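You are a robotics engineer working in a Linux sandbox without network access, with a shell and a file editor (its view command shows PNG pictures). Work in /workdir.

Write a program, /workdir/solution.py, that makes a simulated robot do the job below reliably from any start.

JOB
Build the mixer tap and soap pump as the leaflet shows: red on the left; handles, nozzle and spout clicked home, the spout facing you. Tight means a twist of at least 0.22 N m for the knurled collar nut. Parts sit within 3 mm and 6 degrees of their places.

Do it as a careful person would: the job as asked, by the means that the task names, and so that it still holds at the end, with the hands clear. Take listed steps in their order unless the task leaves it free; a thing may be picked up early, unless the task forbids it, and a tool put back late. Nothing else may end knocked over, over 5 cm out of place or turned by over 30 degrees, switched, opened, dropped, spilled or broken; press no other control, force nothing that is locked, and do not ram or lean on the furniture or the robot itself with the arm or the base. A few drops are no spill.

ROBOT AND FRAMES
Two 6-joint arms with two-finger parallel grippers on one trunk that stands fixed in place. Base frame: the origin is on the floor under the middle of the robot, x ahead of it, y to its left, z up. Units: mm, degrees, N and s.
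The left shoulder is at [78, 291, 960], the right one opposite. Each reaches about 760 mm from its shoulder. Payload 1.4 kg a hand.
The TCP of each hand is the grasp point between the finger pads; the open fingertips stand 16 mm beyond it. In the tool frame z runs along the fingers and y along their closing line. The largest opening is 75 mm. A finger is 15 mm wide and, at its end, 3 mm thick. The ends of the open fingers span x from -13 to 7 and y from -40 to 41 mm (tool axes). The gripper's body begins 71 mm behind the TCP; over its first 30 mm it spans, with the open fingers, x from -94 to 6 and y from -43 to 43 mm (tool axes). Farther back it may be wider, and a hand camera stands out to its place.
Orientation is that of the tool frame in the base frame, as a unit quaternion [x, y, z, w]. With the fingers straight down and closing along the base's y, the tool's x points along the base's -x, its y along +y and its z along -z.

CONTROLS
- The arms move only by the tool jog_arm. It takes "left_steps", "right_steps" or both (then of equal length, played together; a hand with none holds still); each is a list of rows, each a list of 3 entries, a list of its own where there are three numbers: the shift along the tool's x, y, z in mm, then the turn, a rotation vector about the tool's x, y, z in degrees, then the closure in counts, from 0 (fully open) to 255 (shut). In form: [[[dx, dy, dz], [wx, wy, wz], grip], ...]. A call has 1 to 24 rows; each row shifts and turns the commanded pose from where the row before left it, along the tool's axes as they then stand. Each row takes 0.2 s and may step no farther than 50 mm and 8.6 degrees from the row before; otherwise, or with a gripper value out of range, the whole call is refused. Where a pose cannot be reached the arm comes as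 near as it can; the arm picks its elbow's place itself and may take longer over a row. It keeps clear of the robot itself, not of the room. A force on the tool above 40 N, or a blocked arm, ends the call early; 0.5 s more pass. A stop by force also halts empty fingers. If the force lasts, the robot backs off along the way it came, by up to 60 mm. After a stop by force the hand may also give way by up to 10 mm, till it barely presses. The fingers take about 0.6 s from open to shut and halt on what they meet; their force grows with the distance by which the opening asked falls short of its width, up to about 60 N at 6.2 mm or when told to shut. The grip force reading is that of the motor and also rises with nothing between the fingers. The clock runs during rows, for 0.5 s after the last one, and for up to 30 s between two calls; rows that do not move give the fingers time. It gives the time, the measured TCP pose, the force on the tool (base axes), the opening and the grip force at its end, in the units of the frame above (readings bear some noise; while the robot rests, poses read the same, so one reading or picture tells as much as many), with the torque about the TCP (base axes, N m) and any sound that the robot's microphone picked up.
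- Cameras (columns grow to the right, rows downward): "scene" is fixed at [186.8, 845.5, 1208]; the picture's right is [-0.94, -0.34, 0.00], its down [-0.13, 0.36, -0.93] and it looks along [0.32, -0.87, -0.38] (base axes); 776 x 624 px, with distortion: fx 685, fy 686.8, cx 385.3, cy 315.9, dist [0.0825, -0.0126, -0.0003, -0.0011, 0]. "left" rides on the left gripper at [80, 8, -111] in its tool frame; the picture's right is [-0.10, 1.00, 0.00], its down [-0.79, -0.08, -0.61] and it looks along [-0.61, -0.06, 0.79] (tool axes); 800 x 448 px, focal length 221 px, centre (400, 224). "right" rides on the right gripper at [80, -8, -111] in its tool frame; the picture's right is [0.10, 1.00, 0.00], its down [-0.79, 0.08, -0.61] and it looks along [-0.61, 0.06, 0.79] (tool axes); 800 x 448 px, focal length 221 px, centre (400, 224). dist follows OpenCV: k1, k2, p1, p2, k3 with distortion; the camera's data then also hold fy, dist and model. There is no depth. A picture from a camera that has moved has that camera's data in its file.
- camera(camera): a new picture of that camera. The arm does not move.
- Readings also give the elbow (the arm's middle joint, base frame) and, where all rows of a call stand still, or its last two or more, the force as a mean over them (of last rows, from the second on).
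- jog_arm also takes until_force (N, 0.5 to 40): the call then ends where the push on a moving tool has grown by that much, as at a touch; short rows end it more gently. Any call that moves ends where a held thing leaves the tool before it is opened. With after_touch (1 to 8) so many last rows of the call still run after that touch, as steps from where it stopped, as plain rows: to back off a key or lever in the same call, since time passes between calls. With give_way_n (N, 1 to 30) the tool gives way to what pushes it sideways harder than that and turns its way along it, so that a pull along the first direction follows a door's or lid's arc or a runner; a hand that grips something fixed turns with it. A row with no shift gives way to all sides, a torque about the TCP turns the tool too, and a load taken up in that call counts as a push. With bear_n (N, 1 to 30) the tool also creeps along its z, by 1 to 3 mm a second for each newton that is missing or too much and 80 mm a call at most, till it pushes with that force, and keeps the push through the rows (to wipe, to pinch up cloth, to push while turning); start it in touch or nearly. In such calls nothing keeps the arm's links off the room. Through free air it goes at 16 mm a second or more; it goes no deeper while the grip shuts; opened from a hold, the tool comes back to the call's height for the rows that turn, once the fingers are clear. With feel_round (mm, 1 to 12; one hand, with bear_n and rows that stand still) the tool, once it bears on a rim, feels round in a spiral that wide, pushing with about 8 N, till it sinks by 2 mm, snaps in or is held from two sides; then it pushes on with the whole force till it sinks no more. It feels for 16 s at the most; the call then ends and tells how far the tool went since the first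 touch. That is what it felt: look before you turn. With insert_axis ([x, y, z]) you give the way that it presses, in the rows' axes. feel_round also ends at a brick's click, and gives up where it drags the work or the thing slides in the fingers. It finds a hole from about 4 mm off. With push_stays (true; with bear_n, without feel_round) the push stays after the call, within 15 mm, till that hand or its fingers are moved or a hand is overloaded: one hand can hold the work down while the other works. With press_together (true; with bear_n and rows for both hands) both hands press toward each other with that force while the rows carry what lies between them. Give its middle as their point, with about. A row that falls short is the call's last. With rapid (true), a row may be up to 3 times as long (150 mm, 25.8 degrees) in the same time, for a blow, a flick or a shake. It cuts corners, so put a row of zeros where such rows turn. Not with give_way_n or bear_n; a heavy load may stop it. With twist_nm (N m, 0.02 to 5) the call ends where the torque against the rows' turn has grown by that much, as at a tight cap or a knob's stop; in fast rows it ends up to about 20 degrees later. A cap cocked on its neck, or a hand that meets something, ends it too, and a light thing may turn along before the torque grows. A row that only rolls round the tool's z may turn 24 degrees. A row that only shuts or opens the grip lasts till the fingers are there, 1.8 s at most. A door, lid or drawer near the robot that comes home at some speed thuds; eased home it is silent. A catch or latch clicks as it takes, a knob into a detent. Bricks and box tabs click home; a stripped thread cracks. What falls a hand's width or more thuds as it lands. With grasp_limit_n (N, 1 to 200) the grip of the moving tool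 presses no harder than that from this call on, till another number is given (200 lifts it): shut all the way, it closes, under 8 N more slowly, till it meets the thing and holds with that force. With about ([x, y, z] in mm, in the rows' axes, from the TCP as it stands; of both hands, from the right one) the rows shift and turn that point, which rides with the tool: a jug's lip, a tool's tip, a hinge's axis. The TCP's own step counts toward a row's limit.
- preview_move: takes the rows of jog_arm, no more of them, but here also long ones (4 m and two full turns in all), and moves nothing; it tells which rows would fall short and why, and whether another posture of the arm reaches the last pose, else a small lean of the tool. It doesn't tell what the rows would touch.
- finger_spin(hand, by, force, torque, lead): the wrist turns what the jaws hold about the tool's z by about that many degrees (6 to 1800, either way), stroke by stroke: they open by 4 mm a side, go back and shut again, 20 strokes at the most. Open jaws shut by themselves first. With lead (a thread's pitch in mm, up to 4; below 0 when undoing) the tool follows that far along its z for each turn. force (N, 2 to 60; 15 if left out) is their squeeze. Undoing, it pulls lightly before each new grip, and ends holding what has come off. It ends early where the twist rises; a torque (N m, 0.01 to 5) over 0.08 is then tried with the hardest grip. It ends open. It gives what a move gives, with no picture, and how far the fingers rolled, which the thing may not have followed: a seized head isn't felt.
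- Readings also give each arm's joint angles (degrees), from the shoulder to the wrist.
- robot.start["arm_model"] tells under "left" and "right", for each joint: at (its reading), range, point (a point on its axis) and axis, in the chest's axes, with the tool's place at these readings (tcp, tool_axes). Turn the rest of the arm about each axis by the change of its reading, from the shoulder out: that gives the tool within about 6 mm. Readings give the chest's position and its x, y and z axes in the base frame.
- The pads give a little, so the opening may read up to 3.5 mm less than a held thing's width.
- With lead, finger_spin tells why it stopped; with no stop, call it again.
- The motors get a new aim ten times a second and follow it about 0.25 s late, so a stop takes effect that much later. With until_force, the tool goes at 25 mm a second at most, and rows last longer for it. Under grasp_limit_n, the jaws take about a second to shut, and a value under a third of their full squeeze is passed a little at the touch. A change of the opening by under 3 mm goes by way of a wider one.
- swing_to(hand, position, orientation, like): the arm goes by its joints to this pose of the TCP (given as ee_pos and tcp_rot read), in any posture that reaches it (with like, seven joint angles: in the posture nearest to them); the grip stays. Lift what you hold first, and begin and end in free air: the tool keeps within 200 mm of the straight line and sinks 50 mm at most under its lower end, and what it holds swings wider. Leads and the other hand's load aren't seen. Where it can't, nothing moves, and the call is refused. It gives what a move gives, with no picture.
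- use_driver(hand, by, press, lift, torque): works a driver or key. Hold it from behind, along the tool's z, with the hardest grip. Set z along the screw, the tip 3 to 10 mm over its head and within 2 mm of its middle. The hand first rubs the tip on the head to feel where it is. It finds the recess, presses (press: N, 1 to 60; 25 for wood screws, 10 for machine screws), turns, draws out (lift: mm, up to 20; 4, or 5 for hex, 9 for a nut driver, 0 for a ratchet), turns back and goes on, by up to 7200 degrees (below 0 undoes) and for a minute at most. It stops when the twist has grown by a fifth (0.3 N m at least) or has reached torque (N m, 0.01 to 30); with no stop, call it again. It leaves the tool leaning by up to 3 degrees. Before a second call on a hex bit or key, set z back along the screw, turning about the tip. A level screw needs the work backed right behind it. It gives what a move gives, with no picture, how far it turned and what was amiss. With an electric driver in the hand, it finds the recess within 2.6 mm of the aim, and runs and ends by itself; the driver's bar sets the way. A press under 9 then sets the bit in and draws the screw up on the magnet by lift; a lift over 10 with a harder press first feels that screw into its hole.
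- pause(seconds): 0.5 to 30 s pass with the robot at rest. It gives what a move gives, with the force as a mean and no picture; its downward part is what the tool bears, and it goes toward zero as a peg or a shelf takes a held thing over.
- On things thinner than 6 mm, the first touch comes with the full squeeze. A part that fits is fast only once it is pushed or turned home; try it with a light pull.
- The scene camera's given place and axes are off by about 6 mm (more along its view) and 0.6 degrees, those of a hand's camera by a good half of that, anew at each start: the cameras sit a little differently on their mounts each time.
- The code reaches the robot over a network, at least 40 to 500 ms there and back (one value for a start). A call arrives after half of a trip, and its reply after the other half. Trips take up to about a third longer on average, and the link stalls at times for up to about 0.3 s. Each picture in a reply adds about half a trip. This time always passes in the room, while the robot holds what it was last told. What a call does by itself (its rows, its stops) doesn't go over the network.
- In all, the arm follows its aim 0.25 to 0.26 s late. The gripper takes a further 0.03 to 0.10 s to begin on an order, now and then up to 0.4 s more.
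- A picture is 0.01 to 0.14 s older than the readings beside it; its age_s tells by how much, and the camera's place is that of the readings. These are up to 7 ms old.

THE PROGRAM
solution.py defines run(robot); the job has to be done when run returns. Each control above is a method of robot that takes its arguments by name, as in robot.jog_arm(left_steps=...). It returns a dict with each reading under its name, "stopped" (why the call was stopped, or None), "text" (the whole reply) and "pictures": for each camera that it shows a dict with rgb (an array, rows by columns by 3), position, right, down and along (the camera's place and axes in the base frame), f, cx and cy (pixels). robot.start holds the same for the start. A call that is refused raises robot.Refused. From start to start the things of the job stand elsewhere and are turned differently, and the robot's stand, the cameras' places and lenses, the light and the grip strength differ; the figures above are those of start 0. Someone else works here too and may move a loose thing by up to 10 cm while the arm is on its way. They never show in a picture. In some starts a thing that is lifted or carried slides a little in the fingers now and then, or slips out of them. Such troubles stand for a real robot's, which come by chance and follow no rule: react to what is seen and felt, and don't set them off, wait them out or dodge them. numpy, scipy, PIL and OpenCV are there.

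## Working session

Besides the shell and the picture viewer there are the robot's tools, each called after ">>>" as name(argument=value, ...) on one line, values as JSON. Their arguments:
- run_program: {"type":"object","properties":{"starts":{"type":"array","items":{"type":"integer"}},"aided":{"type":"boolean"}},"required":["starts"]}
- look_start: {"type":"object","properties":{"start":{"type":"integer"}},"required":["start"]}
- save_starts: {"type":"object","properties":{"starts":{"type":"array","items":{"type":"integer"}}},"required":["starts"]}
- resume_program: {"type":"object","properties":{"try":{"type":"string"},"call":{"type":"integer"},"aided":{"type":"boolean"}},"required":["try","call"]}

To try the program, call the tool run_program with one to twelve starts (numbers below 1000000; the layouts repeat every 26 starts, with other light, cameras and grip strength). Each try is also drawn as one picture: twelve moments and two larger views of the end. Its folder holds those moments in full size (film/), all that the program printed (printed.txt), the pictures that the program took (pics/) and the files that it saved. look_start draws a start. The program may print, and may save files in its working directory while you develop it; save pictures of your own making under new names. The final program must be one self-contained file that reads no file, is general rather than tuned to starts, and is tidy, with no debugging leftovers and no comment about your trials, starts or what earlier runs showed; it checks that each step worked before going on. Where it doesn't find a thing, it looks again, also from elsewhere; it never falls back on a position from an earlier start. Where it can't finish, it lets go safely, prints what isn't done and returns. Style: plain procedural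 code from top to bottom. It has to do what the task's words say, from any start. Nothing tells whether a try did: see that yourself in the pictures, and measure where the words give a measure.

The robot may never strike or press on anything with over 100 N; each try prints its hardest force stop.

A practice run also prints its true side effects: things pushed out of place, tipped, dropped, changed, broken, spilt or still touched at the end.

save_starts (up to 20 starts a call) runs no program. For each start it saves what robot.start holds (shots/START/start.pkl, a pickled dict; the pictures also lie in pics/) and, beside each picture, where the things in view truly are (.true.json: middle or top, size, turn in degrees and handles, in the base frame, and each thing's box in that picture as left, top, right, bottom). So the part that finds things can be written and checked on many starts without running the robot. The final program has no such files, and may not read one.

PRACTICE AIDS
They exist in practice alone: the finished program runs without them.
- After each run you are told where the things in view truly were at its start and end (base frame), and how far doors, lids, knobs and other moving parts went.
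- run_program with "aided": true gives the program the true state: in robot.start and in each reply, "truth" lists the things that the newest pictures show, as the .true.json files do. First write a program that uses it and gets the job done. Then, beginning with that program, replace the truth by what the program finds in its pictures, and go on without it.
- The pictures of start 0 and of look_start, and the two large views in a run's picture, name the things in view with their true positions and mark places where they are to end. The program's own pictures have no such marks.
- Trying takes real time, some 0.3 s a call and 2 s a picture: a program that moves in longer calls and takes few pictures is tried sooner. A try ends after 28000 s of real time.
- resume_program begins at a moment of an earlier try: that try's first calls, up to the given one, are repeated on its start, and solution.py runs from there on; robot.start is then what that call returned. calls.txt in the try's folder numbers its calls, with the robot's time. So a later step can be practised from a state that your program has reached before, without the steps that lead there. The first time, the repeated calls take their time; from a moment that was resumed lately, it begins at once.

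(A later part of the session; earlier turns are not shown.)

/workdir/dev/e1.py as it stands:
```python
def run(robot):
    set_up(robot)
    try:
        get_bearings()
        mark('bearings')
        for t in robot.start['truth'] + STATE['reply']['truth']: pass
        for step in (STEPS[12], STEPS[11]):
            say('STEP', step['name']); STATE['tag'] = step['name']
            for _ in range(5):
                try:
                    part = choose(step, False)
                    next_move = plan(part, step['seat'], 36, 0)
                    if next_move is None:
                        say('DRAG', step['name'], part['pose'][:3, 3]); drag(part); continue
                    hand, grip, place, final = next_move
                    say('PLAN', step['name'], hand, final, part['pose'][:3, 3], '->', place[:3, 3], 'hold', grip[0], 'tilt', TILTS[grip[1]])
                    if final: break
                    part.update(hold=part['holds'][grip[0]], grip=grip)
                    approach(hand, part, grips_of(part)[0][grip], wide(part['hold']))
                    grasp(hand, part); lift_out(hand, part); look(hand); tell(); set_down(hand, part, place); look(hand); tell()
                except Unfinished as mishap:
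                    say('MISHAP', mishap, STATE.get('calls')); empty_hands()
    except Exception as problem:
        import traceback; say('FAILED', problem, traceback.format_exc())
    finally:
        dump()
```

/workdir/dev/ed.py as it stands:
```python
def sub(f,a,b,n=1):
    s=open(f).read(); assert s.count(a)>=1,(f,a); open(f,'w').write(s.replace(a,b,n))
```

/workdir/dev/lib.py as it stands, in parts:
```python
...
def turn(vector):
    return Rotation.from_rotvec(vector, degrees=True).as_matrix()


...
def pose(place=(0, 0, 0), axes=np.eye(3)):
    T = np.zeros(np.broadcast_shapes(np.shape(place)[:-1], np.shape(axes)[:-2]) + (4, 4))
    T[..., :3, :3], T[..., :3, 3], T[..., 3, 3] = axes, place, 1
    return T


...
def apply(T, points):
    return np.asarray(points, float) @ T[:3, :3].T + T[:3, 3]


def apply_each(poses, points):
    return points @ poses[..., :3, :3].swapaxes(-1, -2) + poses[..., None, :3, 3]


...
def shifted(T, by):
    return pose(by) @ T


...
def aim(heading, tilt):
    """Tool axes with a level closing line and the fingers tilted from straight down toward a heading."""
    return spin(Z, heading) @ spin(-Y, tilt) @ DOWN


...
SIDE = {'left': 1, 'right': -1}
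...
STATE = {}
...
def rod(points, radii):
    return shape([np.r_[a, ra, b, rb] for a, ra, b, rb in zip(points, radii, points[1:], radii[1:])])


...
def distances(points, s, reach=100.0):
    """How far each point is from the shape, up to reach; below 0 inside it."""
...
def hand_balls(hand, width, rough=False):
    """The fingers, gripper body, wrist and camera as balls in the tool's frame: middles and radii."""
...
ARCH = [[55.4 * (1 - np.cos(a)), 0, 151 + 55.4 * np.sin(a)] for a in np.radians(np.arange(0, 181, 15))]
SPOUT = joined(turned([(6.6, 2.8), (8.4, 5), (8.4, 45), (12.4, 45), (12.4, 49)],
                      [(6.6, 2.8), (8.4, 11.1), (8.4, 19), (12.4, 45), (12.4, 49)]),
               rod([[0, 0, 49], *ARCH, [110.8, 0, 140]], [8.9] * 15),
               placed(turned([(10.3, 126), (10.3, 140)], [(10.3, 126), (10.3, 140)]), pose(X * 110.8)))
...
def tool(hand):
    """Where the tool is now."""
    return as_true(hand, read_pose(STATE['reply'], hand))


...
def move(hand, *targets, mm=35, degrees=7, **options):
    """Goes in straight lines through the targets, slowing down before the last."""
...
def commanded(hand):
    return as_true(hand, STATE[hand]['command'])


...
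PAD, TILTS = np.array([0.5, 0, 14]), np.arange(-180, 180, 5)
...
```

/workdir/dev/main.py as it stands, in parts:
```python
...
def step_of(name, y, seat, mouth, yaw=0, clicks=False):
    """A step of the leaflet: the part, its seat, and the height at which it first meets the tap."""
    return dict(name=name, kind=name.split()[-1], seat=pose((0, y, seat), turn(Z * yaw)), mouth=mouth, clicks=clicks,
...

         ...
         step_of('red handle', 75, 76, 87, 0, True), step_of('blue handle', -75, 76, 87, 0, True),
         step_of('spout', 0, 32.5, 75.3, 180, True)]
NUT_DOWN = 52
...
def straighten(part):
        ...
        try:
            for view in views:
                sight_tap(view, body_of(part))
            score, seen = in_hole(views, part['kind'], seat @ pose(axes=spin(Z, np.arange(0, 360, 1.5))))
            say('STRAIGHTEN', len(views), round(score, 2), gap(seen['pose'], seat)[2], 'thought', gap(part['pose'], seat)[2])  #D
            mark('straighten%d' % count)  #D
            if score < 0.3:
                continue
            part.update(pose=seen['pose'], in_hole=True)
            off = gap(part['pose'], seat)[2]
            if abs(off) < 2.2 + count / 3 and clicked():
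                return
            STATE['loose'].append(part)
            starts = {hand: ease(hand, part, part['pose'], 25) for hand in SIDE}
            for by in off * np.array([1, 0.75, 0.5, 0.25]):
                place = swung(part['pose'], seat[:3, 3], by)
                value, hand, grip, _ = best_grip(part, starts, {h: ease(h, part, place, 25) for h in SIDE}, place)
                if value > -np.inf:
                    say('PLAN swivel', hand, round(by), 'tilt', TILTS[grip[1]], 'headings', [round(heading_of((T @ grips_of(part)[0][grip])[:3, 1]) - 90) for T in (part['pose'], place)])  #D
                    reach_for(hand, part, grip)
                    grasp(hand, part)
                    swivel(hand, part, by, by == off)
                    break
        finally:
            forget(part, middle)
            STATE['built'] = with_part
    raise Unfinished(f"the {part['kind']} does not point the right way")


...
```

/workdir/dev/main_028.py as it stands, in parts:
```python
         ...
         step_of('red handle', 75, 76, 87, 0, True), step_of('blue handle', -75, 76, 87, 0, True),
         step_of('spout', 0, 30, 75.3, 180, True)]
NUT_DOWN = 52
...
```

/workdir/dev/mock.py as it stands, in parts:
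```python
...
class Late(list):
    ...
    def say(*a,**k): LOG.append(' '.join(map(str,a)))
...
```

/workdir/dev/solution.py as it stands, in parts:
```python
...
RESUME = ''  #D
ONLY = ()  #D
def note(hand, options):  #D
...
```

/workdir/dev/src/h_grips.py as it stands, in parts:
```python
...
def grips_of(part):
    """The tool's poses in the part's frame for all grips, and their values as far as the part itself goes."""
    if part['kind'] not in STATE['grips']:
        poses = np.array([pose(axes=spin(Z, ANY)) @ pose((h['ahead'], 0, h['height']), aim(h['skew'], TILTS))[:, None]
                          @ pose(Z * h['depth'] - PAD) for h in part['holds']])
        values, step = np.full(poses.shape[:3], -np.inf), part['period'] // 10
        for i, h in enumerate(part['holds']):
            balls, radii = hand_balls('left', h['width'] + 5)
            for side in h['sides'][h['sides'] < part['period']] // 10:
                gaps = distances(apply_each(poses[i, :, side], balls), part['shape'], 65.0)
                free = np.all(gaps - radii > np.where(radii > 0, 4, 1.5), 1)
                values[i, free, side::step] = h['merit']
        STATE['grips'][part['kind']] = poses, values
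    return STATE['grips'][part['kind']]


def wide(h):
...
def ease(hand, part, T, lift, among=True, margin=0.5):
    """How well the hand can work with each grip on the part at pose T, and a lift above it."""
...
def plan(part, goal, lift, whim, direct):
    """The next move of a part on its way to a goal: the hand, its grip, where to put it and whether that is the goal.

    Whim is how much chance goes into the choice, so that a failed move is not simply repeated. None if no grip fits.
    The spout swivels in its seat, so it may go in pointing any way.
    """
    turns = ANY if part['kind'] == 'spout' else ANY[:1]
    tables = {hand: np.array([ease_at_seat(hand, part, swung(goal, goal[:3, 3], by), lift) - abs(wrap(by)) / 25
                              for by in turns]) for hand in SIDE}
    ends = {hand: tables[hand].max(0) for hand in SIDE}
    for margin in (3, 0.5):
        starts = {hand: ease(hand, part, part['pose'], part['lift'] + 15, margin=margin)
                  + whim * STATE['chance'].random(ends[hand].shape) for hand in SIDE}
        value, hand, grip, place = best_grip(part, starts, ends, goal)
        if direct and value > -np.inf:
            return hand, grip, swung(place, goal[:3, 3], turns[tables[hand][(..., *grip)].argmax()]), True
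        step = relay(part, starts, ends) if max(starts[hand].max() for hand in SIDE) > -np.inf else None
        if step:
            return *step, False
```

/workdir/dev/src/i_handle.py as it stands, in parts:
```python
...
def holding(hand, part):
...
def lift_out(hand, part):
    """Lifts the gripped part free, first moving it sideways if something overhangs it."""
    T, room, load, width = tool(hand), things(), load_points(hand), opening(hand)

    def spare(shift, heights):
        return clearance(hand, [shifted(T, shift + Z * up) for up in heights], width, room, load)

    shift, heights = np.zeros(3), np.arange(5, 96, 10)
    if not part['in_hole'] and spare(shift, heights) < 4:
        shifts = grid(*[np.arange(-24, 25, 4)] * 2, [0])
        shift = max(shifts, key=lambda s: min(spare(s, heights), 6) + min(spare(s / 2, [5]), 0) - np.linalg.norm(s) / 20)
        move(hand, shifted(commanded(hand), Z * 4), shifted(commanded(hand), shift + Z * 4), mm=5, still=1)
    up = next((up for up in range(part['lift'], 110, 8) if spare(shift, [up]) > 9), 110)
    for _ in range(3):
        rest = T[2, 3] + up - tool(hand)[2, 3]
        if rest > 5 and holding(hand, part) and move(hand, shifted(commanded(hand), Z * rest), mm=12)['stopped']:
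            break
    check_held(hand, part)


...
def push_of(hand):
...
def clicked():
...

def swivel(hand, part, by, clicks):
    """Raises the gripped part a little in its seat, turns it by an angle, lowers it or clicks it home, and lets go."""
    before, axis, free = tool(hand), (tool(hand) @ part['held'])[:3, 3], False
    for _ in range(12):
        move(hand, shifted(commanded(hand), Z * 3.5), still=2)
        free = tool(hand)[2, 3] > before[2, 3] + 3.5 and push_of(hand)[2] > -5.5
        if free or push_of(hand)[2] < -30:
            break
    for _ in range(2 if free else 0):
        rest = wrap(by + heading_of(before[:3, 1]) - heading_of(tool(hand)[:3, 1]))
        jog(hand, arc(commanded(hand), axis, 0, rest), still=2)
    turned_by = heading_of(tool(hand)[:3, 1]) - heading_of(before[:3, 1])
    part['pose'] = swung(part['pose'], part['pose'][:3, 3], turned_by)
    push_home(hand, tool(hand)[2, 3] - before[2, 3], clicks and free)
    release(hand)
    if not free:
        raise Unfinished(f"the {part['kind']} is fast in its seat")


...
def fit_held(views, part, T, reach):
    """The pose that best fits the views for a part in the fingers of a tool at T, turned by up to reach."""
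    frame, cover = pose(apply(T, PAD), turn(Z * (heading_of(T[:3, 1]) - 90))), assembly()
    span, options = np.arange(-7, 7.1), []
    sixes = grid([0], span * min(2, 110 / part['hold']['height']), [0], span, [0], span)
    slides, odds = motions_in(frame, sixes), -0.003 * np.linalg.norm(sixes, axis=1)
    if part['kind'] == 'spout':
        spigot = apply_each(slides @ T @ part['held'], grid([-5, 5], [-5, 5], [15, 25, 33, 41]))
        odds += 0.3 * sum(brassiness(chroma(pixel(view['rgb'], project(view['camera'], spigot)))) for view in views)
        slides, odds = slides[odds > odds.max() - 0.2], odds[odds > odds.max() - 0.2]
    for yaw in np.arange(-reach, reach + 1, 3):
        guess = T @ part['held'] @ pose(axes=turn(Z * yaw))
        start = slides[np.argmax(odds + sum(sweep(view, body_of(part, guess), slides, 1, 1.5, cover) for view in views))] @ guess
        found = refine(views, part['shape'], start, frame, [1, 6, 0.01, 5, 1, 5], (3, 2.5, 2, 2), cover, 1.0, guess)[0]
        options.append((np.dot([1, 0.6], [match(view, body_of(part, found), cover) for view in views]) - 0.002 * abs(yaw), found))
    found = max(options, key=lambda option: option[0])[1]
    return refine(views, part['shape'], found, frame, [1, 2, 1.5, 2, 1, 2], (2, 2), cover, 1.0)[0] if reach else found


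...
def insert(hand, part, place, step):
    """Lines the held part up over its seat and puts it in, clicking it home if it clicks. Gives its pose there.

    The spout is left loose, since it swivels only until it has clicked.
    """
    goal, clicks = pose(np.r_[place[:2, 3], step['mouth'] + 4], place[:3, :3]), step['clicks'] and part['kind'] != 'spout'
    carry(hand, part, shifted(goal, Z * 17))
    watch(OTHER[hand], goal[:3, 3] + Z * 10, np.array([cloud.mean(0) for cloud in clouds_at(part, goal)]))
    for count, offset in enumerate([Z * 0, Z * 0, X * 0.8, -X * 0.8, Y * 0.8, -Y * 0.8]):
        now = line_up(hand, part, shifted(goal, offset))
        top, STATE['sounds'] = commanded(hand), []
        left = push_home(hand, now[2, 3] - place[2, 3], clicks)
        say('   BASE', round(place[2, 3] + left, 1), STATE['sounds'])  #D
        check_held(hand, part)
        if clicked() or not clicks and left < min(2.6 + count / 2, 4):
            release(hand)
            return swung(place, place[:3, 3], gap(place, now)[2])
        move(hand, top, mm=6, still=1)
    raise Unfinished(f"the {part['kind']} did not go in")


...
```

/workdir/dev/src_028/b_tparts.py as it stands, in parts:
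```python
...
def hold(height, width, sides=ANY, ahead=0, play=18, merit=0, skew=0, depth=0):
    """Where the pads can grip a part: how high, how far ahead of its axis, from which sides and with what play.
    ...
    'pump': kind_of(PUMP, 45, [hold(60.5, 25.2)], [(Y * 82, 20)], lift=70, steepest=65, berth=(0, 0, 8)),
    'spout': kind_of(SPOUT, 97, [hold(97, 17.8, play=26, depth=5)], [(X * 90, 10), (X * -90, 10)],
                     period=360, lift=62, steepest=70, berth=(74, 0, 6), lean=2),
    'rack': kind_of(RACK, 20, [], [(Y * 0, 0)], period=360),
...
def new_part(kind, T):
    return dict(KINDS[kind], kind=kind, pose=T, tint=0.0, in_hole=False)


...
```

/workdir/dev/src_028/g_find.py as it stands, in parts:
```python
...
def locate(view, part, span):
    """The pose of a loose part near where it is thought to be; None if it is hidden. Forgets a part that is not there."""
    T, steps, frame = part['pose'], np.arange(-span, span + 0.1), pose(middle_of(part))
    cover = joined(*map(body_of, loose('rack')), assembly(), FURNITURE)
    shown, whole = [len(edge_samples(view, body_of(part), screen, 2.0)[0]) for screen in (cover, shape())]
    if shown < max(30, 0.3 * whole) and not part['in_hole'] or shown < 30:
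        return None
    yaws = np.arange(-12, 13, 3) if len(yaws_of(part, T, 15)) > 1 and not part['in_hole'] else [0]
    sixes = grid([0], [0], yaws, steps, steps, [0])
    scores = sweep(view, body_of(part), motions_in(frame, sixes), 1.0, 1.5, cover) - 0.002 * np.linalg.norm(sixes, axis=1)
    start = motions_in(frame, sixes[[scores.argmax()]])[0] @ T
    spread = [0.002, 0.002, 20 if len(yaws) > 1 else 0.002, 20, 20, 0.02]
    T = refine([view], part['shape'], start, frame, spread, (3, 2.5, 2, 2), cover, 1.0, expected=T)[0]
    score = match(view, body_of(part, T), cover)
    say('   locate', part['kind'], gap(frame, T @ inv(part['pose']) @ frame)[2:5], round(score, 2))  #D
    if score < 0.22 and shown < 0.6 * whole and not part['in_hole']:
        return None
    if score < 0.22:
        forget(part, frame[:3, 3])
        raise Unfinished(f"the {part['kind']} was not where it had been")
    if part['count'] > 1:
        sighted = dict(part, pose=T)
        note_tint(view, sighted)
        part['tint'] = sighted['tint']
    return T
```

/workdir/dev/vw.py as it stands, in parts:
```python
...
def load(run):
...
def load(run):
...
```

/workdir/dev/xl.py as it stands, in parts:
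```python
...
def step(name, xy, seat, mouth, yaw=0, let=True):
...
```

```bash
cd /workdir/dev; export OMP_NUM_THREADS=1; grep -E "^  2(5[6-9]|6[0-3]) |locate" /workdir/runs/030_start62/log.txt | tail -9 | cut -c1-170; grep -E "^  2(5[6-9]|6[0-9]) " /workdir/runs/030_start63/log.txt | cut -c1-170;  grep -E "^  2(6[6-9]|7[0-5]) " /workdir/runs/030_start67/log.txt | cut -c1-150; grep -n "def hand_balls" -B32 -A16 src/*.py | cut -d- -f3- | cut -c1-170
cat > /tmp/t1.py <<'EOF'
from lib import *
import lib
np.set_printoptions(linewidth=200, suppress=True)
import pickle
REF=pickle.load(open('/workdir/runs/023_start7/state.pkl','rb'))
STATE.update(REF)
for height in (97,85,72):
    print('height',height,'sides 60..130')
    for tilt in range(40,71,5):
        row=[]
        for side in range(60,131,10):
            T=pose(axes=turn(Z*side))@pose((0,0,height),aim(0,tilt))@pose(Z*5-PAD)
            balls,radii=hand_balls('right',44)
            g=distances(apply(T,balls),SPOUT,65.0)-radii
            row.append(g[radii>0].min())
        print(tilt,np.round(row))
EOF
PYTHONPATH=. python3 /tmp/t1.py
```

```text
   locate spout [ 0.   -2.59 -0.11] 0.24
  256 r 506.3 [-23.3 -57.1 236.8] h67 t60.2 lag [-1.2 -1.4 -2.6] F [1.4, 0.2, 1.0] M [-0.02, 0.02, 0.04] w 43.7 0.0   
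  257 r 507.3 [-23.1 -57.3 236.6] h67 t60.2 lag [-1.  -1.7 -2.6] F [-0.23, -0.03, 0.33] M [0.04, 0.01, 0.0] w 43.7 0.1   
   locate spout [ 0.   -0.66  4.12] 0.52
  259 r 509.5 [-25.7 -54.8 168.8] h67 t60.3 lag [-1.7 -0.5 -2.6] F [0.1, 0.5, 2.2] M [-0.02, 0.07, -0.02] w 43.7 0.1   
  260 r 511.8 [-16.1 -33.2 154.2] h67 t60.1 lag [-0.9 -0.6 -2.4] F [-0.18, -0.07, 0.35] M [0.03, -0.01, 0.0] w 43.7 0.1   
   locate spout [ 0.   -0.01 -0.4 ] 0.52
  262 r 514.2 [-10.8  -5.5 137.8] h69 t61.0 lag [-1.5  5.  -7.7] F [-10.64, -20.3, 4.08] M [2.03, -0.72, 0.85] w 43.8 0.9   
  263 r 520.1 [-13.1  -2.3 138.7] h71 t61.3 lag [-3.5  8.2 -6.3] F [-9.23, -17.63, 4.67] M [1.72, -1.2, 0.64] w 28.2 5.1 {'grasp_limit_n': 7}  
  256 r 517.4 [-18.3 -46.5 261.2] h66 t50.3 lag [-1.3 -1.9 -1. ] F [-1.18, -0.26, -0.68] M [0.02, -0.02, 0.0] w 43.8 0.1   
  258 r 519.5 [-23.6 -54.7 166.8] h66 t60.0 lag [-0.4 -1.9 -0.8] F [0.9, 0.6, -0.4] M [-0.01, 0.03, -0.02] w 43.8 0.0   
  259 r 521.7 [-15.5 -32.1 152.3] h66 t60.1 lag [-0.1 -0.3 -0.4] F [0.4, 0.1, 0.26] M [-0.06, 0.01, 0.02] w 43.8 0.1   
  261 r 523.7 [ -8.2  -6.1 139.6] h69 t61.1 lag [-2.2  3.4 -6.3] F [-9.97, -19.2, 4.28] M [1.94, -0.64, 0.88] w 44.1 0.5   
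  262 r 529.5 [ -7.5  -5.  139.4] h70 t61.2 lag [-2.6  3.2 -5.1] F [-9.23, -15.24, 4.67] M [1.19, -0.96, 0.48] w 20.3 4.4 {'grasp_limit_n': 7}  
  263 r 530.5 [ -6.3  -5.  139.6] h70 t61.1 lag [-3.1  2.1 -4.7] F [-9.14, -14.57, 4.11] M [1.22, -1.11, 0.42] w 17.9 22.4 {'grasp_limit_n': 25}  
  264 r 531.5 [ -6.3  -5.  139.5] h70 t61.1 lag [-3.   2.1 -4.7] F [-10.05, -15.47, 4.0] M [1.17, -1.05, 0.55] w 17.6 58.7 {'grasp_limit_n': 200}  
  265 r 532.6 [ -6.6  -5.2 140.7] h70 t61.1 lag [-0.8  2.5 -3.9] F [-4.46, -13.01, 0.19] M [1.61, -0.73, 0.75] w 17.5 59.5   
  266 r 533.8 [ -6.3  -5.5 141.2] h70 t61.1 lag [ 1.9  2.3 -2.6] F [-5.34, -11.67, -7.21] M [2.43, -1.06, 0.9] w 17.5 59.0   
  267 r 535.0 [ -4.   -4.3 142.4] h67 t59.6 lag [2.8 0.7 0.3] F [-0.05, 0.15, -1.45] M [-0.01, -0.1, 0.01] w 17.5 58.5   heard: pop
  268 r 536.2 [ -4.1  -4.9 143.2] h67 t59.3 lag [5.4 0.7 1.1] F [2.36, 0.87, -9.27] M [1.6, -0.66, 0.26] w 17.5 58.6   heard: snap
  269 r 537.4 [ -3.5  -4.8 146.8] h67 t59.2 lag [5.2 0.2 1.4] F [0.23, 0.29, -4.28] M [-0.04, -0.12, 0.02] w 17.5 59.0   heard: pop
  266 l 527.1 [-13.8  62.6 164.2] h-77 t59.7 lag [1.5 0.5 0.1] F [0.3, 0.2, 0.9] M [-0.01, 0.02, 0.03] w 43.8 0.1   stops so far: 1, the hardest at 41
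  267 l 529.4 [ -8.9  40.  152.3] h-77 t59.9 lag [ 0.3  0.3 -1.5] F [-0.09, 0.04, 0.32] M [0.03, 0.04, -0.01] w 43.8 0.1   stops so far: 1, the hardes
  269 l 531.8 [ -5.6  11.7 137.1] h-78 t60.9 lag [-0.2 -2.2 -6. ] F [-5.39, 13.43, 2.11] M [-1.36, -0.28, -0.57] w 44.1 0.9   stops so far: 1, the har
  270 l 534.7 [ -4.6   9.7 136.8] h-78 t60.9 lag [-1.1 -1.9 -3.9] F [-2.95, 9.86, 3.0] M [-0.76, -0.2, -0.31] w 17.9 11.4 {'grasp_limit_n': 7}  stops 
  271 l 535.8 [ -4.6   9.8 136.6] h-78 t60.9 lag [-1.  -1.8 -3.9] F [-3.12, 8.9, 5.18] M [-0.27, -0.25, -0.23] w 17.3 22.1 {'grasp_limit_n': 25}  stop
  272 l 536.8 [ -4.6   9.9 136.7] h-78 t61.0 lag [-0.9 -1.8 -4. ] F [-3.05, 8.35, 6.02] M [-0.12, -0.19, -0.21] w 17.2 57.3 {'grasp_limit_n': 200}  st
  273 l 538.1 [ -4.5  10.  137.8] h-78 t60.9 lag [ 1.2 -1.7 -2.9] F [-3.43, 7.65, -0.53] M [-0.93, -0.4, -0.3] w 17.2 57.2   stops so far: 1, the hard
  274 l 539.4 [ -4.6   9.9 138.9] h-78 t60.8 lag [ 3.3 -1.8 -1.8] F [-1.18, 6.4, -8.02] M [-1.84, -0.17, -0.7] w 17.2 56.9   stops so far: 1, the hard
  275 l 540.7 [ -3.7   8.9 140.4] h-77 t59.5 lag [ 4.3 -1.   0.4] F [-0.17, -0.18, -1.97] M [-0.02, -0.05, -0.03] w 17.2 56.5   heard: pop | stops so 
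# The left hand's visible finger edges in the tool's frame, when shut: finger, least opening, two ends.
FINGER_EDGES = np.array([
    [-1, 0, 6.3, -2.2, 15.2, 7.1, -6.6, -12.7], [-1, 0, 7.1, -6.6, -12.7, 6.4, -24.6, -53.4],
    [-1, 0, 6.4, -24.6, -53.4, 4.5, -25.8, -60.1], [-1, 0, 4.5, -25.8, -60.1, 5.0, -4.9, -60.5],
    [-1, 10, 5.6, 0.7, 15.7, 5.5, -3.7, -53.6], [-1, 15, -6.8, 0.3, 15.5, -44.0, -1.9, -23.9],
    [-1, 60, 4.5, -25.8, -60.1, -45.6, -23.6, -61.2], [-1, 60, 5.0, -4.9, -60.5, -16.0, -5.4, -60.1],
    [-1, 0, 6.3, -2.2, 15.2, 5.6, 0.7, 15.7], [1, 0, 6.3, 2.3, 15.2, 5.6, -0.7, 15.7],
    [1, 0, 6.3, 2.3, 15.2, 7.2, 6.7, -12.6], [1, 0, 7.2, 6.7, -12.6, 5.0, 22.1, -44.7],
    [1, 50, 4.6, 23.9, -49.5, 3.3, 24.8, -67.8], [1, 60, 3.3, 24.8, -67.8, -38.3, 25.2, -67.4],
    [1, 15, -6.8, -0.3, 15.5, -45.5, 1.6, -27.8], [1, 50, 5.9, -31.0, -62.3, 6.1, -13.7, -62.5],
    [1, 50, 2.8, -35.4, -66.7, 4.9, -35.0, -72.0]])
BODY = np.vstack([grid([-94, 7], [-46, 46], [-61, -101]), grid([-12], [-34, 34], [-130])])
# Cuts through a finger from its tip to its root: z, far x, thickness.
FINGER_CUTS = np.array([[16, -7, 2.5], [9, -13, 3.5], [2, -20, 4.6], [-5, -26, 5.7], [-13, -34, 7], [-24, -44, 12],
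                        [-35, -55, 17.5], [-47, -67, 23], [-60, -80, 26], [-72, -92, 26]])


def finger_shape(hand, width):
    rows = FINGER_EDGES[FINGER_EDGES[:, 1] <= width]
    ends = rows[:, 2:] + rows[:, :1] * width / 2 * np.r_[Y, Y]
    return shape(edges=ends * np.tile([1, SIDE[hand], 1], 2))


def finger_points(side, width, cuts=FINGER_CUTS, rough=True):
    return np.array([[x, side * (width / 2 + y), z] for z, far, thick in cuts
                     for x in np.linspace(7, far, 4 if rough or z < -30 else (21 - int(far)) // 7) for y in (0, thick)])


def finger_clouds(side, width):
    return [finger_points(side, width, cuts) for cuts in (FINGER_CUTS[:5], FINGER_CUTS[4:])]


src/b_shapes.py:187:def hand_balls(hand, width, rough=False):
    """The fingers, gripper body, wrist and camera as balls in the tool's frame: middles and radii."""
    fingers = np.vstack([finger_points(side, width, rough=rough) for side in (1, -1)])
    if rough:
        fingers = fingers.reshape(2, -1, 4, 2, 3)[:, [0, 2, 4, 5, 6, 7], ::3, 1].reshape(-1, 3)
    body = grid(np.linspace(-89, 1, 5 if rough else 8), np.linspace(-38, 38, 4 if rough else 7), [-77, -95])
    body = body[(np.abs(body[:, 0] + 44) > 44) | (np.abs(body[:, 1]) > 37)]
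    wrist = np.array([[-44, 0, -125], [-44, 0, -165], [-60, 0, -215]])
    camera = np.array([[88, 9 * SIDE[hand], -121], [55, 6 * SIDE[hand], -124], [20, 3 * SIDE[hand], -126]])
    radii = np.r_[np.zeros(len(fingers)), np.full(len(body), 7), 36, 45, 55, 23, 10, 10]
    return np.vstack([fingers, body, wrist, camera]), radiiTraceback (most recent call last):
  File "/tmp/t1.py", line 1, in <module>
    from lib import *
  File "/workdir/dev/lib.py", line 8, in <module>
    import cv2
ModuleNotFoundError: No module named 'cv2'
```

```bash
cd /workdir/dev; export OMP_NUM_THREADS=1; cp /tmp/t1.py t1_.py; python3 t1_.py; sed -n '/^def ease_at_seat/,/^def folded/p' src/h_grips.py | head -3
```

```text
height 97 sides 60..130
40 [  2.  -3.  -7.  -9. -10.  -9.  -9. -11.]
45 [ 9.  4. -0. -5. -7. -8. -8. -9.]
50 [ 10.  10.   7.   2.  -4.  -8. -11.  -9.]
55 [ 10.  10.  10.   9.   3.  -3. -10. -10.]
60 [ 10.  10.  10.  10.  10.   3.  -4. -10.]
65 [10. 10. 10. 10. 10. 10.  2. -6.]
70 [10. 10. 10. 10. 10. 10.  9. -1.]
height 85 sides 60..130
40 [ -7.  -7. -11. -11.  -6.  -8.  -8.  -7.]
45 [ -1.  -4.  -8.  -9. -11.  -8. -10. -13.]
50 [  8.   4.   0.  -6.  -7.  -9.  -9. -11.]
55 [10. 10. 10.  4. -3. -9. -9. -9.]
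60 [ 10.  10.  10.  10.   7.  -1.  -9. -14.]
65 [10. 10. 10. 10. 10.  9.  0. -8.]
70 [10. 10. 10. 10. 10. 10. 10. -0.]
height 72 sides 60..130
40 [-10.  -9.  -8.  -8. -10. -10.  -4.  -5.]
45 [ -7. -10. -11. -11.  -9.  -8.  -8.  -5.]
50 [  2.  -1.  -3.  -7. -10. -10. -10. -10.]
55 [ 10.   9.   7.   3.  -1.  -5.  -9. -12.]
60 [10. 10. 10. 10. 10.  4. -1. -5.]
65 [10. 10. 10. 10. 10. 10.  7.  2.]
70 [10. 10. 10. 10. 10. 10. 10.  8.]
def ease_at_seat(hand, part, seat, lift):
    """The ease of the grips that leave the part free to go in, the arm room to steer it and the other hand a view."""
    poses = seat @ grips_of(part)[0]
```

```bash
cd /workdir/dev; export OMP_NUM_THREADS=1; cat > t1_.py <<'EOF'
from lib import *
np.set_printoptions(linewidth=200, suppress=True)
import pickle
REF=pickle.load(open('/workdir/runs/023_start7/state.pkl','rb'))
STATE.update(REF)
ARC=rod([*ARCH[1:], [110.8, 0, 126]], [8.9] * 13)
for height,depth in ((97,5),(97,0),(110,5),(82,5),(70,5),(60,5),(60,0)):
    print('height',height,depth,'sides 60..130')
    for tilt in range(50,76,5):
        row=[]
        for side in range(60,131,10):
            T=pose(axes=turn(Z*side))@pose((0,0,height),aim(0,tilt))@pose(Z*depth-PAD)
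            balls,radii=hand_balls('right',44)
            b2,r2=hand_balls('right',20)
            balls=np.vstack([balls,b2]); radii=np.r_[radii,r2]
            g=distances(apply(T,balls),ARC,65.0)-radii
            row.append((g[radii>0].min(), g[(radii==0)&(np.abs(balls[:,1])>15)].min()))
        row=np.round(row).astype(int); print(tilt,row[:,0],row[:,1])
EOF
python3 t1_.py
```

```text
height 97 5 sides 60..130
50 [ 10  10   7   2  -4  -8 -11  -9] [ 3  1 -2 -6 -4  1  1 -2]
55 [ 10  10  10   9   3  -3 -10 -10] [ 9  6  4  1 -5 -4 -1 -1]
60 [ 10  10  10  10  10   3  -4 -10] [14 13 11  8  3 -4 -2 -2]
65 [10 10 10 10 10 10  2 -6] [18 17 16 15 12  4 -1 -3]
70 [10 10 10 10 10 10  9 -1] [22 22 21 20 20 12  4 -2]
75 [10 10 10 10 10 10 10  6] [26 25 25 25 24 21 11  2]
height 97 0 sides 60..130
50 [ 10  10  10   7   1  -5 -10 -13] [ 5  2  0 -4 -5 -2  0 -1]
55 [10 10 10 10  8  1 -6 -9] [12  9  7  4 -3 -5 -2 -1]
60 [10 10 10 10 10  8  0 -7] [16 15 14 11  6 -2 -2 -4]
65 [10 10 10 10 10 10  6 -2] [20 20 19 18 16  7 -2 -4]
70 [10 10 10 10 10 10 10  3] [24 24 23 23 23 15  6 -2]
75 [10 10 10 10 10 10 10  9] [28 28 27 27 27 24 14  4]
height 110 5 sides 60..130
50 [ 10  10  10  10   4  -2  -7 -12] [ 2 -1 -5 -5 -4 -2 -2 -2]
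55 [ 10  10  10  10  10   4  -4 -10] [ 7  5  2 -1 -5 -5 -4 -7]
60 [10 10 10 10 10  9  2 -7] [12 10  8  6  1 -3 -3 -6]
65 [10 10 10 10 10 10  7 -2] [15 14 13 11  9  3  0 -2]
70 [10 10 10 10 10 10 10  3] [16 16 16 15 15  9  0 -5]
75 [10 10 10 10 10 10 10  8] [19 18 18 17 17 16  7 -4]
height 82 5 sides 60..130
50 [  7   3  -1  -7  -9  -9  -8 -14] [ 3  1 -2 -6 -5 -1  2  5]
55 [ 10  10   9   3  -4  -8 -10 -12] [11  9  6  3 -4 -5 -2  0]
60 [ 10  10  10  10   7  -1  -9 -13] [16 15 14 12  7 -2 -2 -4]
65 [10 10 10 10 10 10  1 -7] [22 21 20 20 17  8 -1 -3]
70 [10 10 10 10 10 10 10  1] [27 26 26 26 25 18  8  0]
75 [10 10 10 10 10 10 10  9] [32 31 31 31 30 28 17  6]
height 70 5 sides 60..130
50 [  1  -1  -4  -7 -11 -11 -10 -12] [ 4  1 -2 -6 -6 -4  0  3]
55 [ 10   9   6   4  -1  -4  -8 -12] [12 11  8  5  1 -3 -5 -3]
60 [10 10 10 10 10  5  0 -4] [18 18 17 15 12  8  4  1]
65 [10 10 10 10 10 10  8  4] [24 24 23 23 22 15 10  9]
70 [10 10 10 10 10 10 10 10] [30 30 29 29 29 24 16 11]
75 [10 10 10 10 10 10 10 10] [37 37 36 36 36 34 23 15]
height 60 5 sides 60..130
50 [ -2  -4  -5  -7 -10 -11 -13 -12] [5 3 2 0 0 1 3 5]
55 [ 8  7  5  3  1 -1 -3 -5] [14 12 10  7  5  4  3  4]
60 [10 10 10 10 10 10  8  3] [20 19 19 17 15 12 10  9]
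65 [10 10 10 10 10 10 10 10] [27 27 26 26 25 23 19 17]
70 [10 10 10 10 10 10 10 10] [35 35 34 34 33 31 24 21]
75 [10 10 10 10 10 10 10 10] [42 42 41 41 40 40 30 23]
height 60 0 sides 60..130
50 [  2   1  -1  -4  -6  -9  -9 -11] [ 8  5  3  0 -1 -2  0  2]
55 [10 10  9  7  5  2  0 -5] [16 15 13 10  7  5  3  2]
60 [10 10 10 10 10 10  9  3] [23 22 22 21 18 15 12 10]
65 [10 10 10 10 10 10 10 10] [31 30 30 29 29 24 18 16]
70 [10 10 10 10 10 10 10 10] [38 37 37 36 36 33 24 19]
75 [10 10 10 10 10 10 10 10] [45 45 44 44 43 42 31 22]
```

```bash
cd /workdir/dev; export OMP_NUM_THREADS=1; cat > e2_.py <<'EOF'
from ed import sub
sub('src/i_handle.py', '''def swivel(hand, part, by, clicks):
    """Raises the gripped part a little in its seat, turns it by an angle, lowers it or clicks it home, and lets go."""
    before, axis, free = tool(hand), (tool(hand) @ part['held'])[:3, 3], False
    for _ in range(12):
        move(hand, shifted(commanded(hand), Z * 3.5), still=2)
        free = tool(hand)[2, 3] > before[2, 3] + 3.5 and push_of(hand)[2] > -5.5
        if free or push_of(hand)[2] < -30:
''', '''def swivel(hand, part, by):
    """Eases the gripped part up out of its catch, turns it by an angle, clicks it home again and lets go."""
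    before, axis, free = tool(hand), (tool(hand) @ part['held'])[:3, 3], False
    for _ in range(10):
        move(hand, shifted(commanded(hand), Z * 3.5), still=2)
        free = tool(hand)[2, 3] - before[2, 3] > (9 if clicked() else 5) and push_of(hand)[2] > -6
        if free or push_of(hand)[2] < -25:
''')
sub('src/i_handle.py', "before[2, 3], clicks and free)", "before[2, 3], True)")
sub('src/i_handle.py', '''    """Lines the held part up over its seat and puts it in, clicking it home if it clicks. Gives its pose there.

    The spout is left loose, since it swivels only until it has clicked.
    """
    goal, clicks = pose(np.r_[place[:2, 3], step['mouth'] + 4], place[:3, :3]), step['clicks'] and part['kind'] != 'spout'
''', '''    """Lines the held part up over its seat and puts it in, clicking it home if it clicks. Gives its pose there."""
    goal = pose(np.r_[place[:2, 3], step['mouth'] + 4], place[:3, :3])
''')
sub('src/i_handle.py', "now[2, 3] - place[2, 3], clicks)", "now[2, 3] - place[2, 3], step['clicks'])")
sub('src/i_handle.py', "if clicked() or not clicks and left < min(2.6 + count / 2, 4):", "if clicked() if step['clicks'] else left < min(2.6 + count / 2, 4):")
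sub('src/i_handle.py', '''    for _ in range(3):
        rest = T[2, 3] + up - tool(hand)[2, 3]
        if rest > 5 and holding(hand, part) and move(hand, shifted(commanded(hand), Z * rest), mm=12)['stopped']:
            break
''', '''    for _ in range(5):
        rest = T[2, 3] + up - tool(hand)[2, 3]
        if rest > 5 and holding(hand, part):
            move(hand, shifted(commanded(hand), Z * rest), mm=12, **{'until_force': 22} if part['in_hole'] else {})
''')
sub('main.py', "step_of('spout', 0, 32.5, 75.3, 180, True)", "step_of('spout', 0, 30, 75.3, 180, True)")
sub('main.py', "if abs(off) < 2.2 + count / 3 and clicked():", "if abs(off) < 3.2 + count / 5 and clicked():")
sub('main.py', "swivel(hand, part, by, by == off)", "swivel(hand, part, by)")
sub('main.py', "part.update(pose=seen['pose'], in_hole=True)", "part.update(pose=seen['pose'], in_hole=True, built=True)")
sub('src/g_find.py', "    if score < 0.22 and shown < 0.6 * whole and not part['in_hole']:", "    if score < 0.22 and (shown < 0.6 * whole and not part['in_hole'] or part['built']):")
sub('src/b_tparts.py', "tint=0.0, in_hole=False)", "tint=0.0, in_hole=False, built=False)")
sub('src/b_tparts.py', "[hold(97, 17.8, play=26, depth=5)], [(X * 90, 10), (X * -90, 10)],\n                     period=360,", "[hold(height, 17.8, play=26, depth=5) for height in (97, 75)],\n                     [(X * 90, 10), (X * -90, 10)], period=360,")
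sub('src/h_grips.py', '''                values[i, free, side::step] = h['merit']
''', '''                if part['kind'] == 'spout':
                    open_fingers = hand_balls('left', wide(h))[0][radii == 0]
                    free &= distances(apply_each(poses[i, :, side], open_fingers), SPOUT, 65.0).min(1) > 11.5
                values[i, free, side::step] = h['merit']
''')
sub('src/h_grips.py', "The spout swivels in its seat, so it may go in pointing any way.", "The spout is turned afterwards, so it may go in pointing any way.")
sub('main.py', "say('PLAN swivel', hand, round(by), 'tilt'", "say('PLAN swivel', hand, round(by), 'hold', grip[0], 'tilt'")
EOF
python3 e2_.py; sh mk.sh; SKIP=13 PLAN=1 python3 mock.py plain 2 11 | cut -c1-200;  SKIP=13 PLAN=1 python3 mock.py spout 2 7 11 | cut -c1-200
```

```text
===== 2 The mixer tap and the soap pump are built. robot time 337 calls 82 cpu 14 longest 3.7
   PLAN spout right True [ -26. -290.  -59.] -> [ 0.  0. 30.] hold 0 tilt 40 headings [-40, 40] lean 0
   STRAIGHTEN 2 1 139.99999999999997 thought 139.99999999999997
   PLAN swivel right 105 hold 1 tilt 55 headings [-10, -265]
   STRAIGHTEN 2 1 34.999999999999964 thought 34.999999999999964
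   PLAN swivel right 35 hold 1 tilt 60 headings [55, 90]
   STRAIGHTEN 2 1 8.415074708146766e-14 thought 8.415074708146766e-14
   ! spout SIGHT 4 1 0.36
===== 11 Stopped: the right arm has no clear way. Not done: spout robot time 281 calls 51 cpu 11 longest 2.2
   PLAN spout right True [ -26. -290.  -59.] -> [ 0.  0. 30.] hold 0 tilt 40 headings [-40, 30] lean 0
   STRAIGHTEN 2 1 149.99999999999997 thought 149.99999999999997
   PLAN swivel right 150 hold 1 tilt 65 headings [-50, -260]
   MISHAP the right arm has no clear way None
   STRAIGHTEN 2 1 149.99999999999997 thought 149.99999999999997
   PLAN swivel right 150 hold 1 tilt 65 headings [-50, -260]
   MISHAP the right arm has no clear way None
   STRAIGHTEN 2 1 149.99999999999997 thought 149.99999999999997
   PLAN swivel right 150 hold 1 tilt 65 headings [-50, -260]
   FAILED the right arm has no clear way 
===== 2 The mixer tap and the soap pump are built. robot time 338 calls 75 cpu 11 longest 2.7
   PLAN spout left False [-219.98  297.24  -52.64] -> [-195.    147.    -52.64] hold 0 tilt 120 headings [-51, -90] lean 90
   PLAN spout left True [-195.    147.    -52.64] -> [ 0.  0. 30.] hold 0 tilt 65 headings [-90, -30] lean 0
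   STRAIGHTEN 2 1 119.99999999999999 thought 119.99999999999999
   PLAN swivel right 120 hold 1 tilt 60 headings [-30, 90]
   STRAIGHTEN 2 1 1.2568376668961987e-13 thought 1.2568376668961987e-13
===== 7 The mixer tap and the soap pump are built. robot time 346 calls 76 cpu 14 longest 4.3
   PLAN spout left False [-95.85 340.25 -52.64] -> [-201.5   116.    -52.64] hold 0 tilt 120 headings [-85, 60] lean 90
   PLAN spout left True [-201.5   116.    -52.64] -> [ 0.  0. 30.] hold 0 tilt 65 headings [60, -30] lean 0
   STRAIGHTEN 2 1 -60.00000000000002 thought -60.00000000000002
   PLAN swivel left -60 hold 1 tilt 60 headings [-30, -90]
   STRAIGHTEN 2 1 -9.86972079682898e-14 thought -9.86972079682898e-14
===== 11 The mixer tap and the soap pump are built. robot time 343 calls 75 cpu 14 longest 5.1
   PLAN spout right False [-152.6   247.53  -52.64] -> [-195.   -147.    -52.64] hold 1 tilt 130 headings [24, 90] lean 90
   PLAN spout right True [-195.   -147.    -52.64] -> [ 0.  0. 30.] hold 0 tilt 65 headings [90, 20] lean 0
   STRAIGHTEN 2 1 -110.00000000000001 thought -110.00000000000001
   PLAN swivel left -110 hold 0 tilt 70 headings [20, -90]
   STRAIGHTEN 2 1 -1.0817580950465766e-13 thought -1.0817580950465766e-13
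```

```bash
cd /workdir/dev; export OMP_NUM_THREADS=1; cat > e2_.py <<'EOF'
from ed import sub
sub('src/b_tparts.py', "[hold(height, 17.8, play=26, depth=5) for height in (97, 75)],\n                     [(X * 90, 10), (X * -90, 10)], period=360,", "[hold(97, 17.8, play=28, depth=5)], [(X * 90, 10), (X * -90, 10)],\n                     period=360,")
sub('src/h_grips.py', "SPOUT, 65.0).min(1) > 11.5", "SPOUT, 65.0).min(1) > 13")
sub('main.py', '''            starts = {hand: ease(hand, part, part['pose'], 25) for hand in SIDE}
            for by in off * np.array([1, 0.75, 0.5, 0.25]):
''', '''            starts = {hand: ease(hand, part, part['pose'], 25) + 2 * STATE['chance'].random() for hand in SIDE}
            for by in np.clip(off, -1, 1) * min(abs(off), STATE['chance'].uniform(85, 100)) * np.array([1, 0.7, 0.4]):
''')
EOF
python3 e2_.py; sh mk.sh; SKIP=13 PLAN=1 python3 mock.py plain 2 11 12 7| cut -c1-200;  SKIP=13 PLAN=1 python3 mock.py spout 2 7 11 | cut -c1-200
```

```text
===== 2 The mixer tap and the soap pump are built. robot time 335 calls 82 cpu 13 longest 2.5
   PLAN spout right True [ -26. -290.  -59.] -> [ 0.  0. 30.] hold 0 tilt 40 headings [-40, 40] lean 0
   STRAIGHTEN 2 1 140.00000000000006 thought 140.00000000000006
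   PLAN swivel right 93 hold 0 tilt 60 headings [-30, 63]
   STRAIGHTEN 2 1 47.25958360799727 thought 47.25958360799727
   PLAN swivel right 47 hold 0 tilt 65 headings [43, 90]
   STRAIGHTEN 2 1 8.156030650838682e-15 thought 8.156030650838682e-15
===== 11 The mixer tap and the soap pump are built. robot time 343 calls 83 cpu 13 longest 2.3
   PLAN spout right True [ -26. -290.  -59.] -> [ 0.  0. 30.] hold 0 tilt 40 headings [-40, 30] lean 0
   STRAIGHTEN 2 1 149.99999999999997 thought 149.99999999999997
   PLAN swivel right 93 hold 0 tilt 55 headings [0, -267]
   STRAIGHTEN 2 1 57.25958360799715 thought 57.25958360799715
   PLAN swivel right 57 hold 0 tilt 65 headings [33, 90]
   STRAIGHTEN 2 1 5.3201383976012494e-14 thought 5.3201383976012494e-14
===== 12 The mixer tap and the soap pump are built. robot time 343 calls 83 cpu 13 longest 2.0
   PLAN spout right True [ -26. -290.  -59.] -> [ 0.  0. 30.] hold 0 tilt 40 headings [-40, 30] lean 0
   STRAIGHTEN 2 1 149.99999999999994 thought 149.99999999999994
   PLAN swivel right 93 hold 0 tilt 55 headings [0, -267]
   STRAIGHTEN 2 1 57.25958360799719 thought 57.25958360799719
   PLAN swivel right 57 hold 0 tilt 65 headings [33, 90]
   STRAIGHTEN 2 1 2.12470605922164e-14 thought 2.12470605922164e-14
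===== 7 The mixer tap and the soap pump are built. robot time 334 calls 82 cpu 12 longest 2.0
   PLAN spout right True [ -26. -290.  -59.] -> [ 0.  0. 30.] hold 0 tilt 40 headings [-40, 40] lean 0
   STRAIGHTEN 2 1 140.00000000000006 thought 140.00000000000006
   PLAN swivel right 93 hold 0 tilt 60 headings [-30, 63]
   STRAIGHTEN 2 1 47.25958360799727 thought 47.25958360799727
   PLAN swivel right 47 hold 0 tilt 65 headings [43, 90]
   STRAIGHTEN 2 1 1.0332246847420895e-13 thought 1.0332246847420895e-13
===== 2 The mixer tap and the soap pump are built. robot time 392 calls 99 cpu 15 longest 3.0
   PLAN spout left False [-219.98  297.24  -52.64] -> [-195.    147.    -52.64] hold 0 tilt 120 headings [-51, -90] lean 90
   PLAN spout left True [-195.    147.    -52.64] -> [ 0.  0. 30.] hold 0 tilt 65 headings [-90, -30] lean 0
   STRAIGHTEN 2 1 119.99999999999999 thought 119.99999999999999
   PLAN swivel right 86 hold 0 tilt 60 headings [10, -264]
   STRAIGHTEN 2 1 34.42158737494774 thought 34.42158737494774
   PLAN swivel right 34 hold 0 tilt 65 headings [56, 90]
   STRAIGHTEN 2 1 2.2229685116967763e-13 thought 2.2229685116967763e-13
===== 7 The mixer tap and the soap pump are built. robot time 347 calls 76 cpu 15 longest 3.3
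   PLAN spout left False [-95.85 340.25 -52.64] -> [-201.5   116.    -52.64] hold 0 tilt 120 headings [-85, 60] lean 90
   PLAN spout left True [-201.5   116.    -52.64] -> [ 0.  0. 30.] hold 0 tilt 65 headings [60, -30] lean 0
   STRAIGHTEN 2 1 -60.00000000000002 thought -60.00000000000002
   PLAN swivel left -60 hold 0 tilt 65 headings [-30, -90]
   STRAIGHTEN 2 1 -1.4978384284883546e-13 thought -1.4978384284883546e-13
===== 11 The mixer tap and the soap pump are built. robot time 396 calls 99 cpu 15 longest 4.8
   PLAN spout right False [-152.6   247.53  -52.64] -> [-195.   -147.    -52.64] hold 0 tilt 135 headings [24, 90] lean 90
   PLAN spout right True [-195.   -147.    -52.64] -> [ 0.  0. 30.] hold 0 tilt 65 headings [90, 20] lean 0
   STRAIGHTEN 2 1 -109.99999999999999 thought -109.99999999999999
   PLAN swivel left -86 hold 0 tilt 60 headings [0, -86]
   STRAIGHTEN 2 1 -24.421587374947755 thought -24.421587374947755
   PLAN swivel left -24 hold 0 tilt 65 headings [-66, -90]
   STRAIGHTEN 2 1 -7.027908083182013e-14 thought -7.027908083182013e-14
```

```bash
cd /workdir/dev; sed -i "s|^ONLY = ()|ONLY = ('bush', 'ring', 'spout')|" /workdir/solution.py; grep -n "^ONLY\|^RESUME" /workdir/solution.py
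```

```text
1886:RESUME = ''  #D
1887:ONLY = ('bush', 'ring', 'spout')  #D
```

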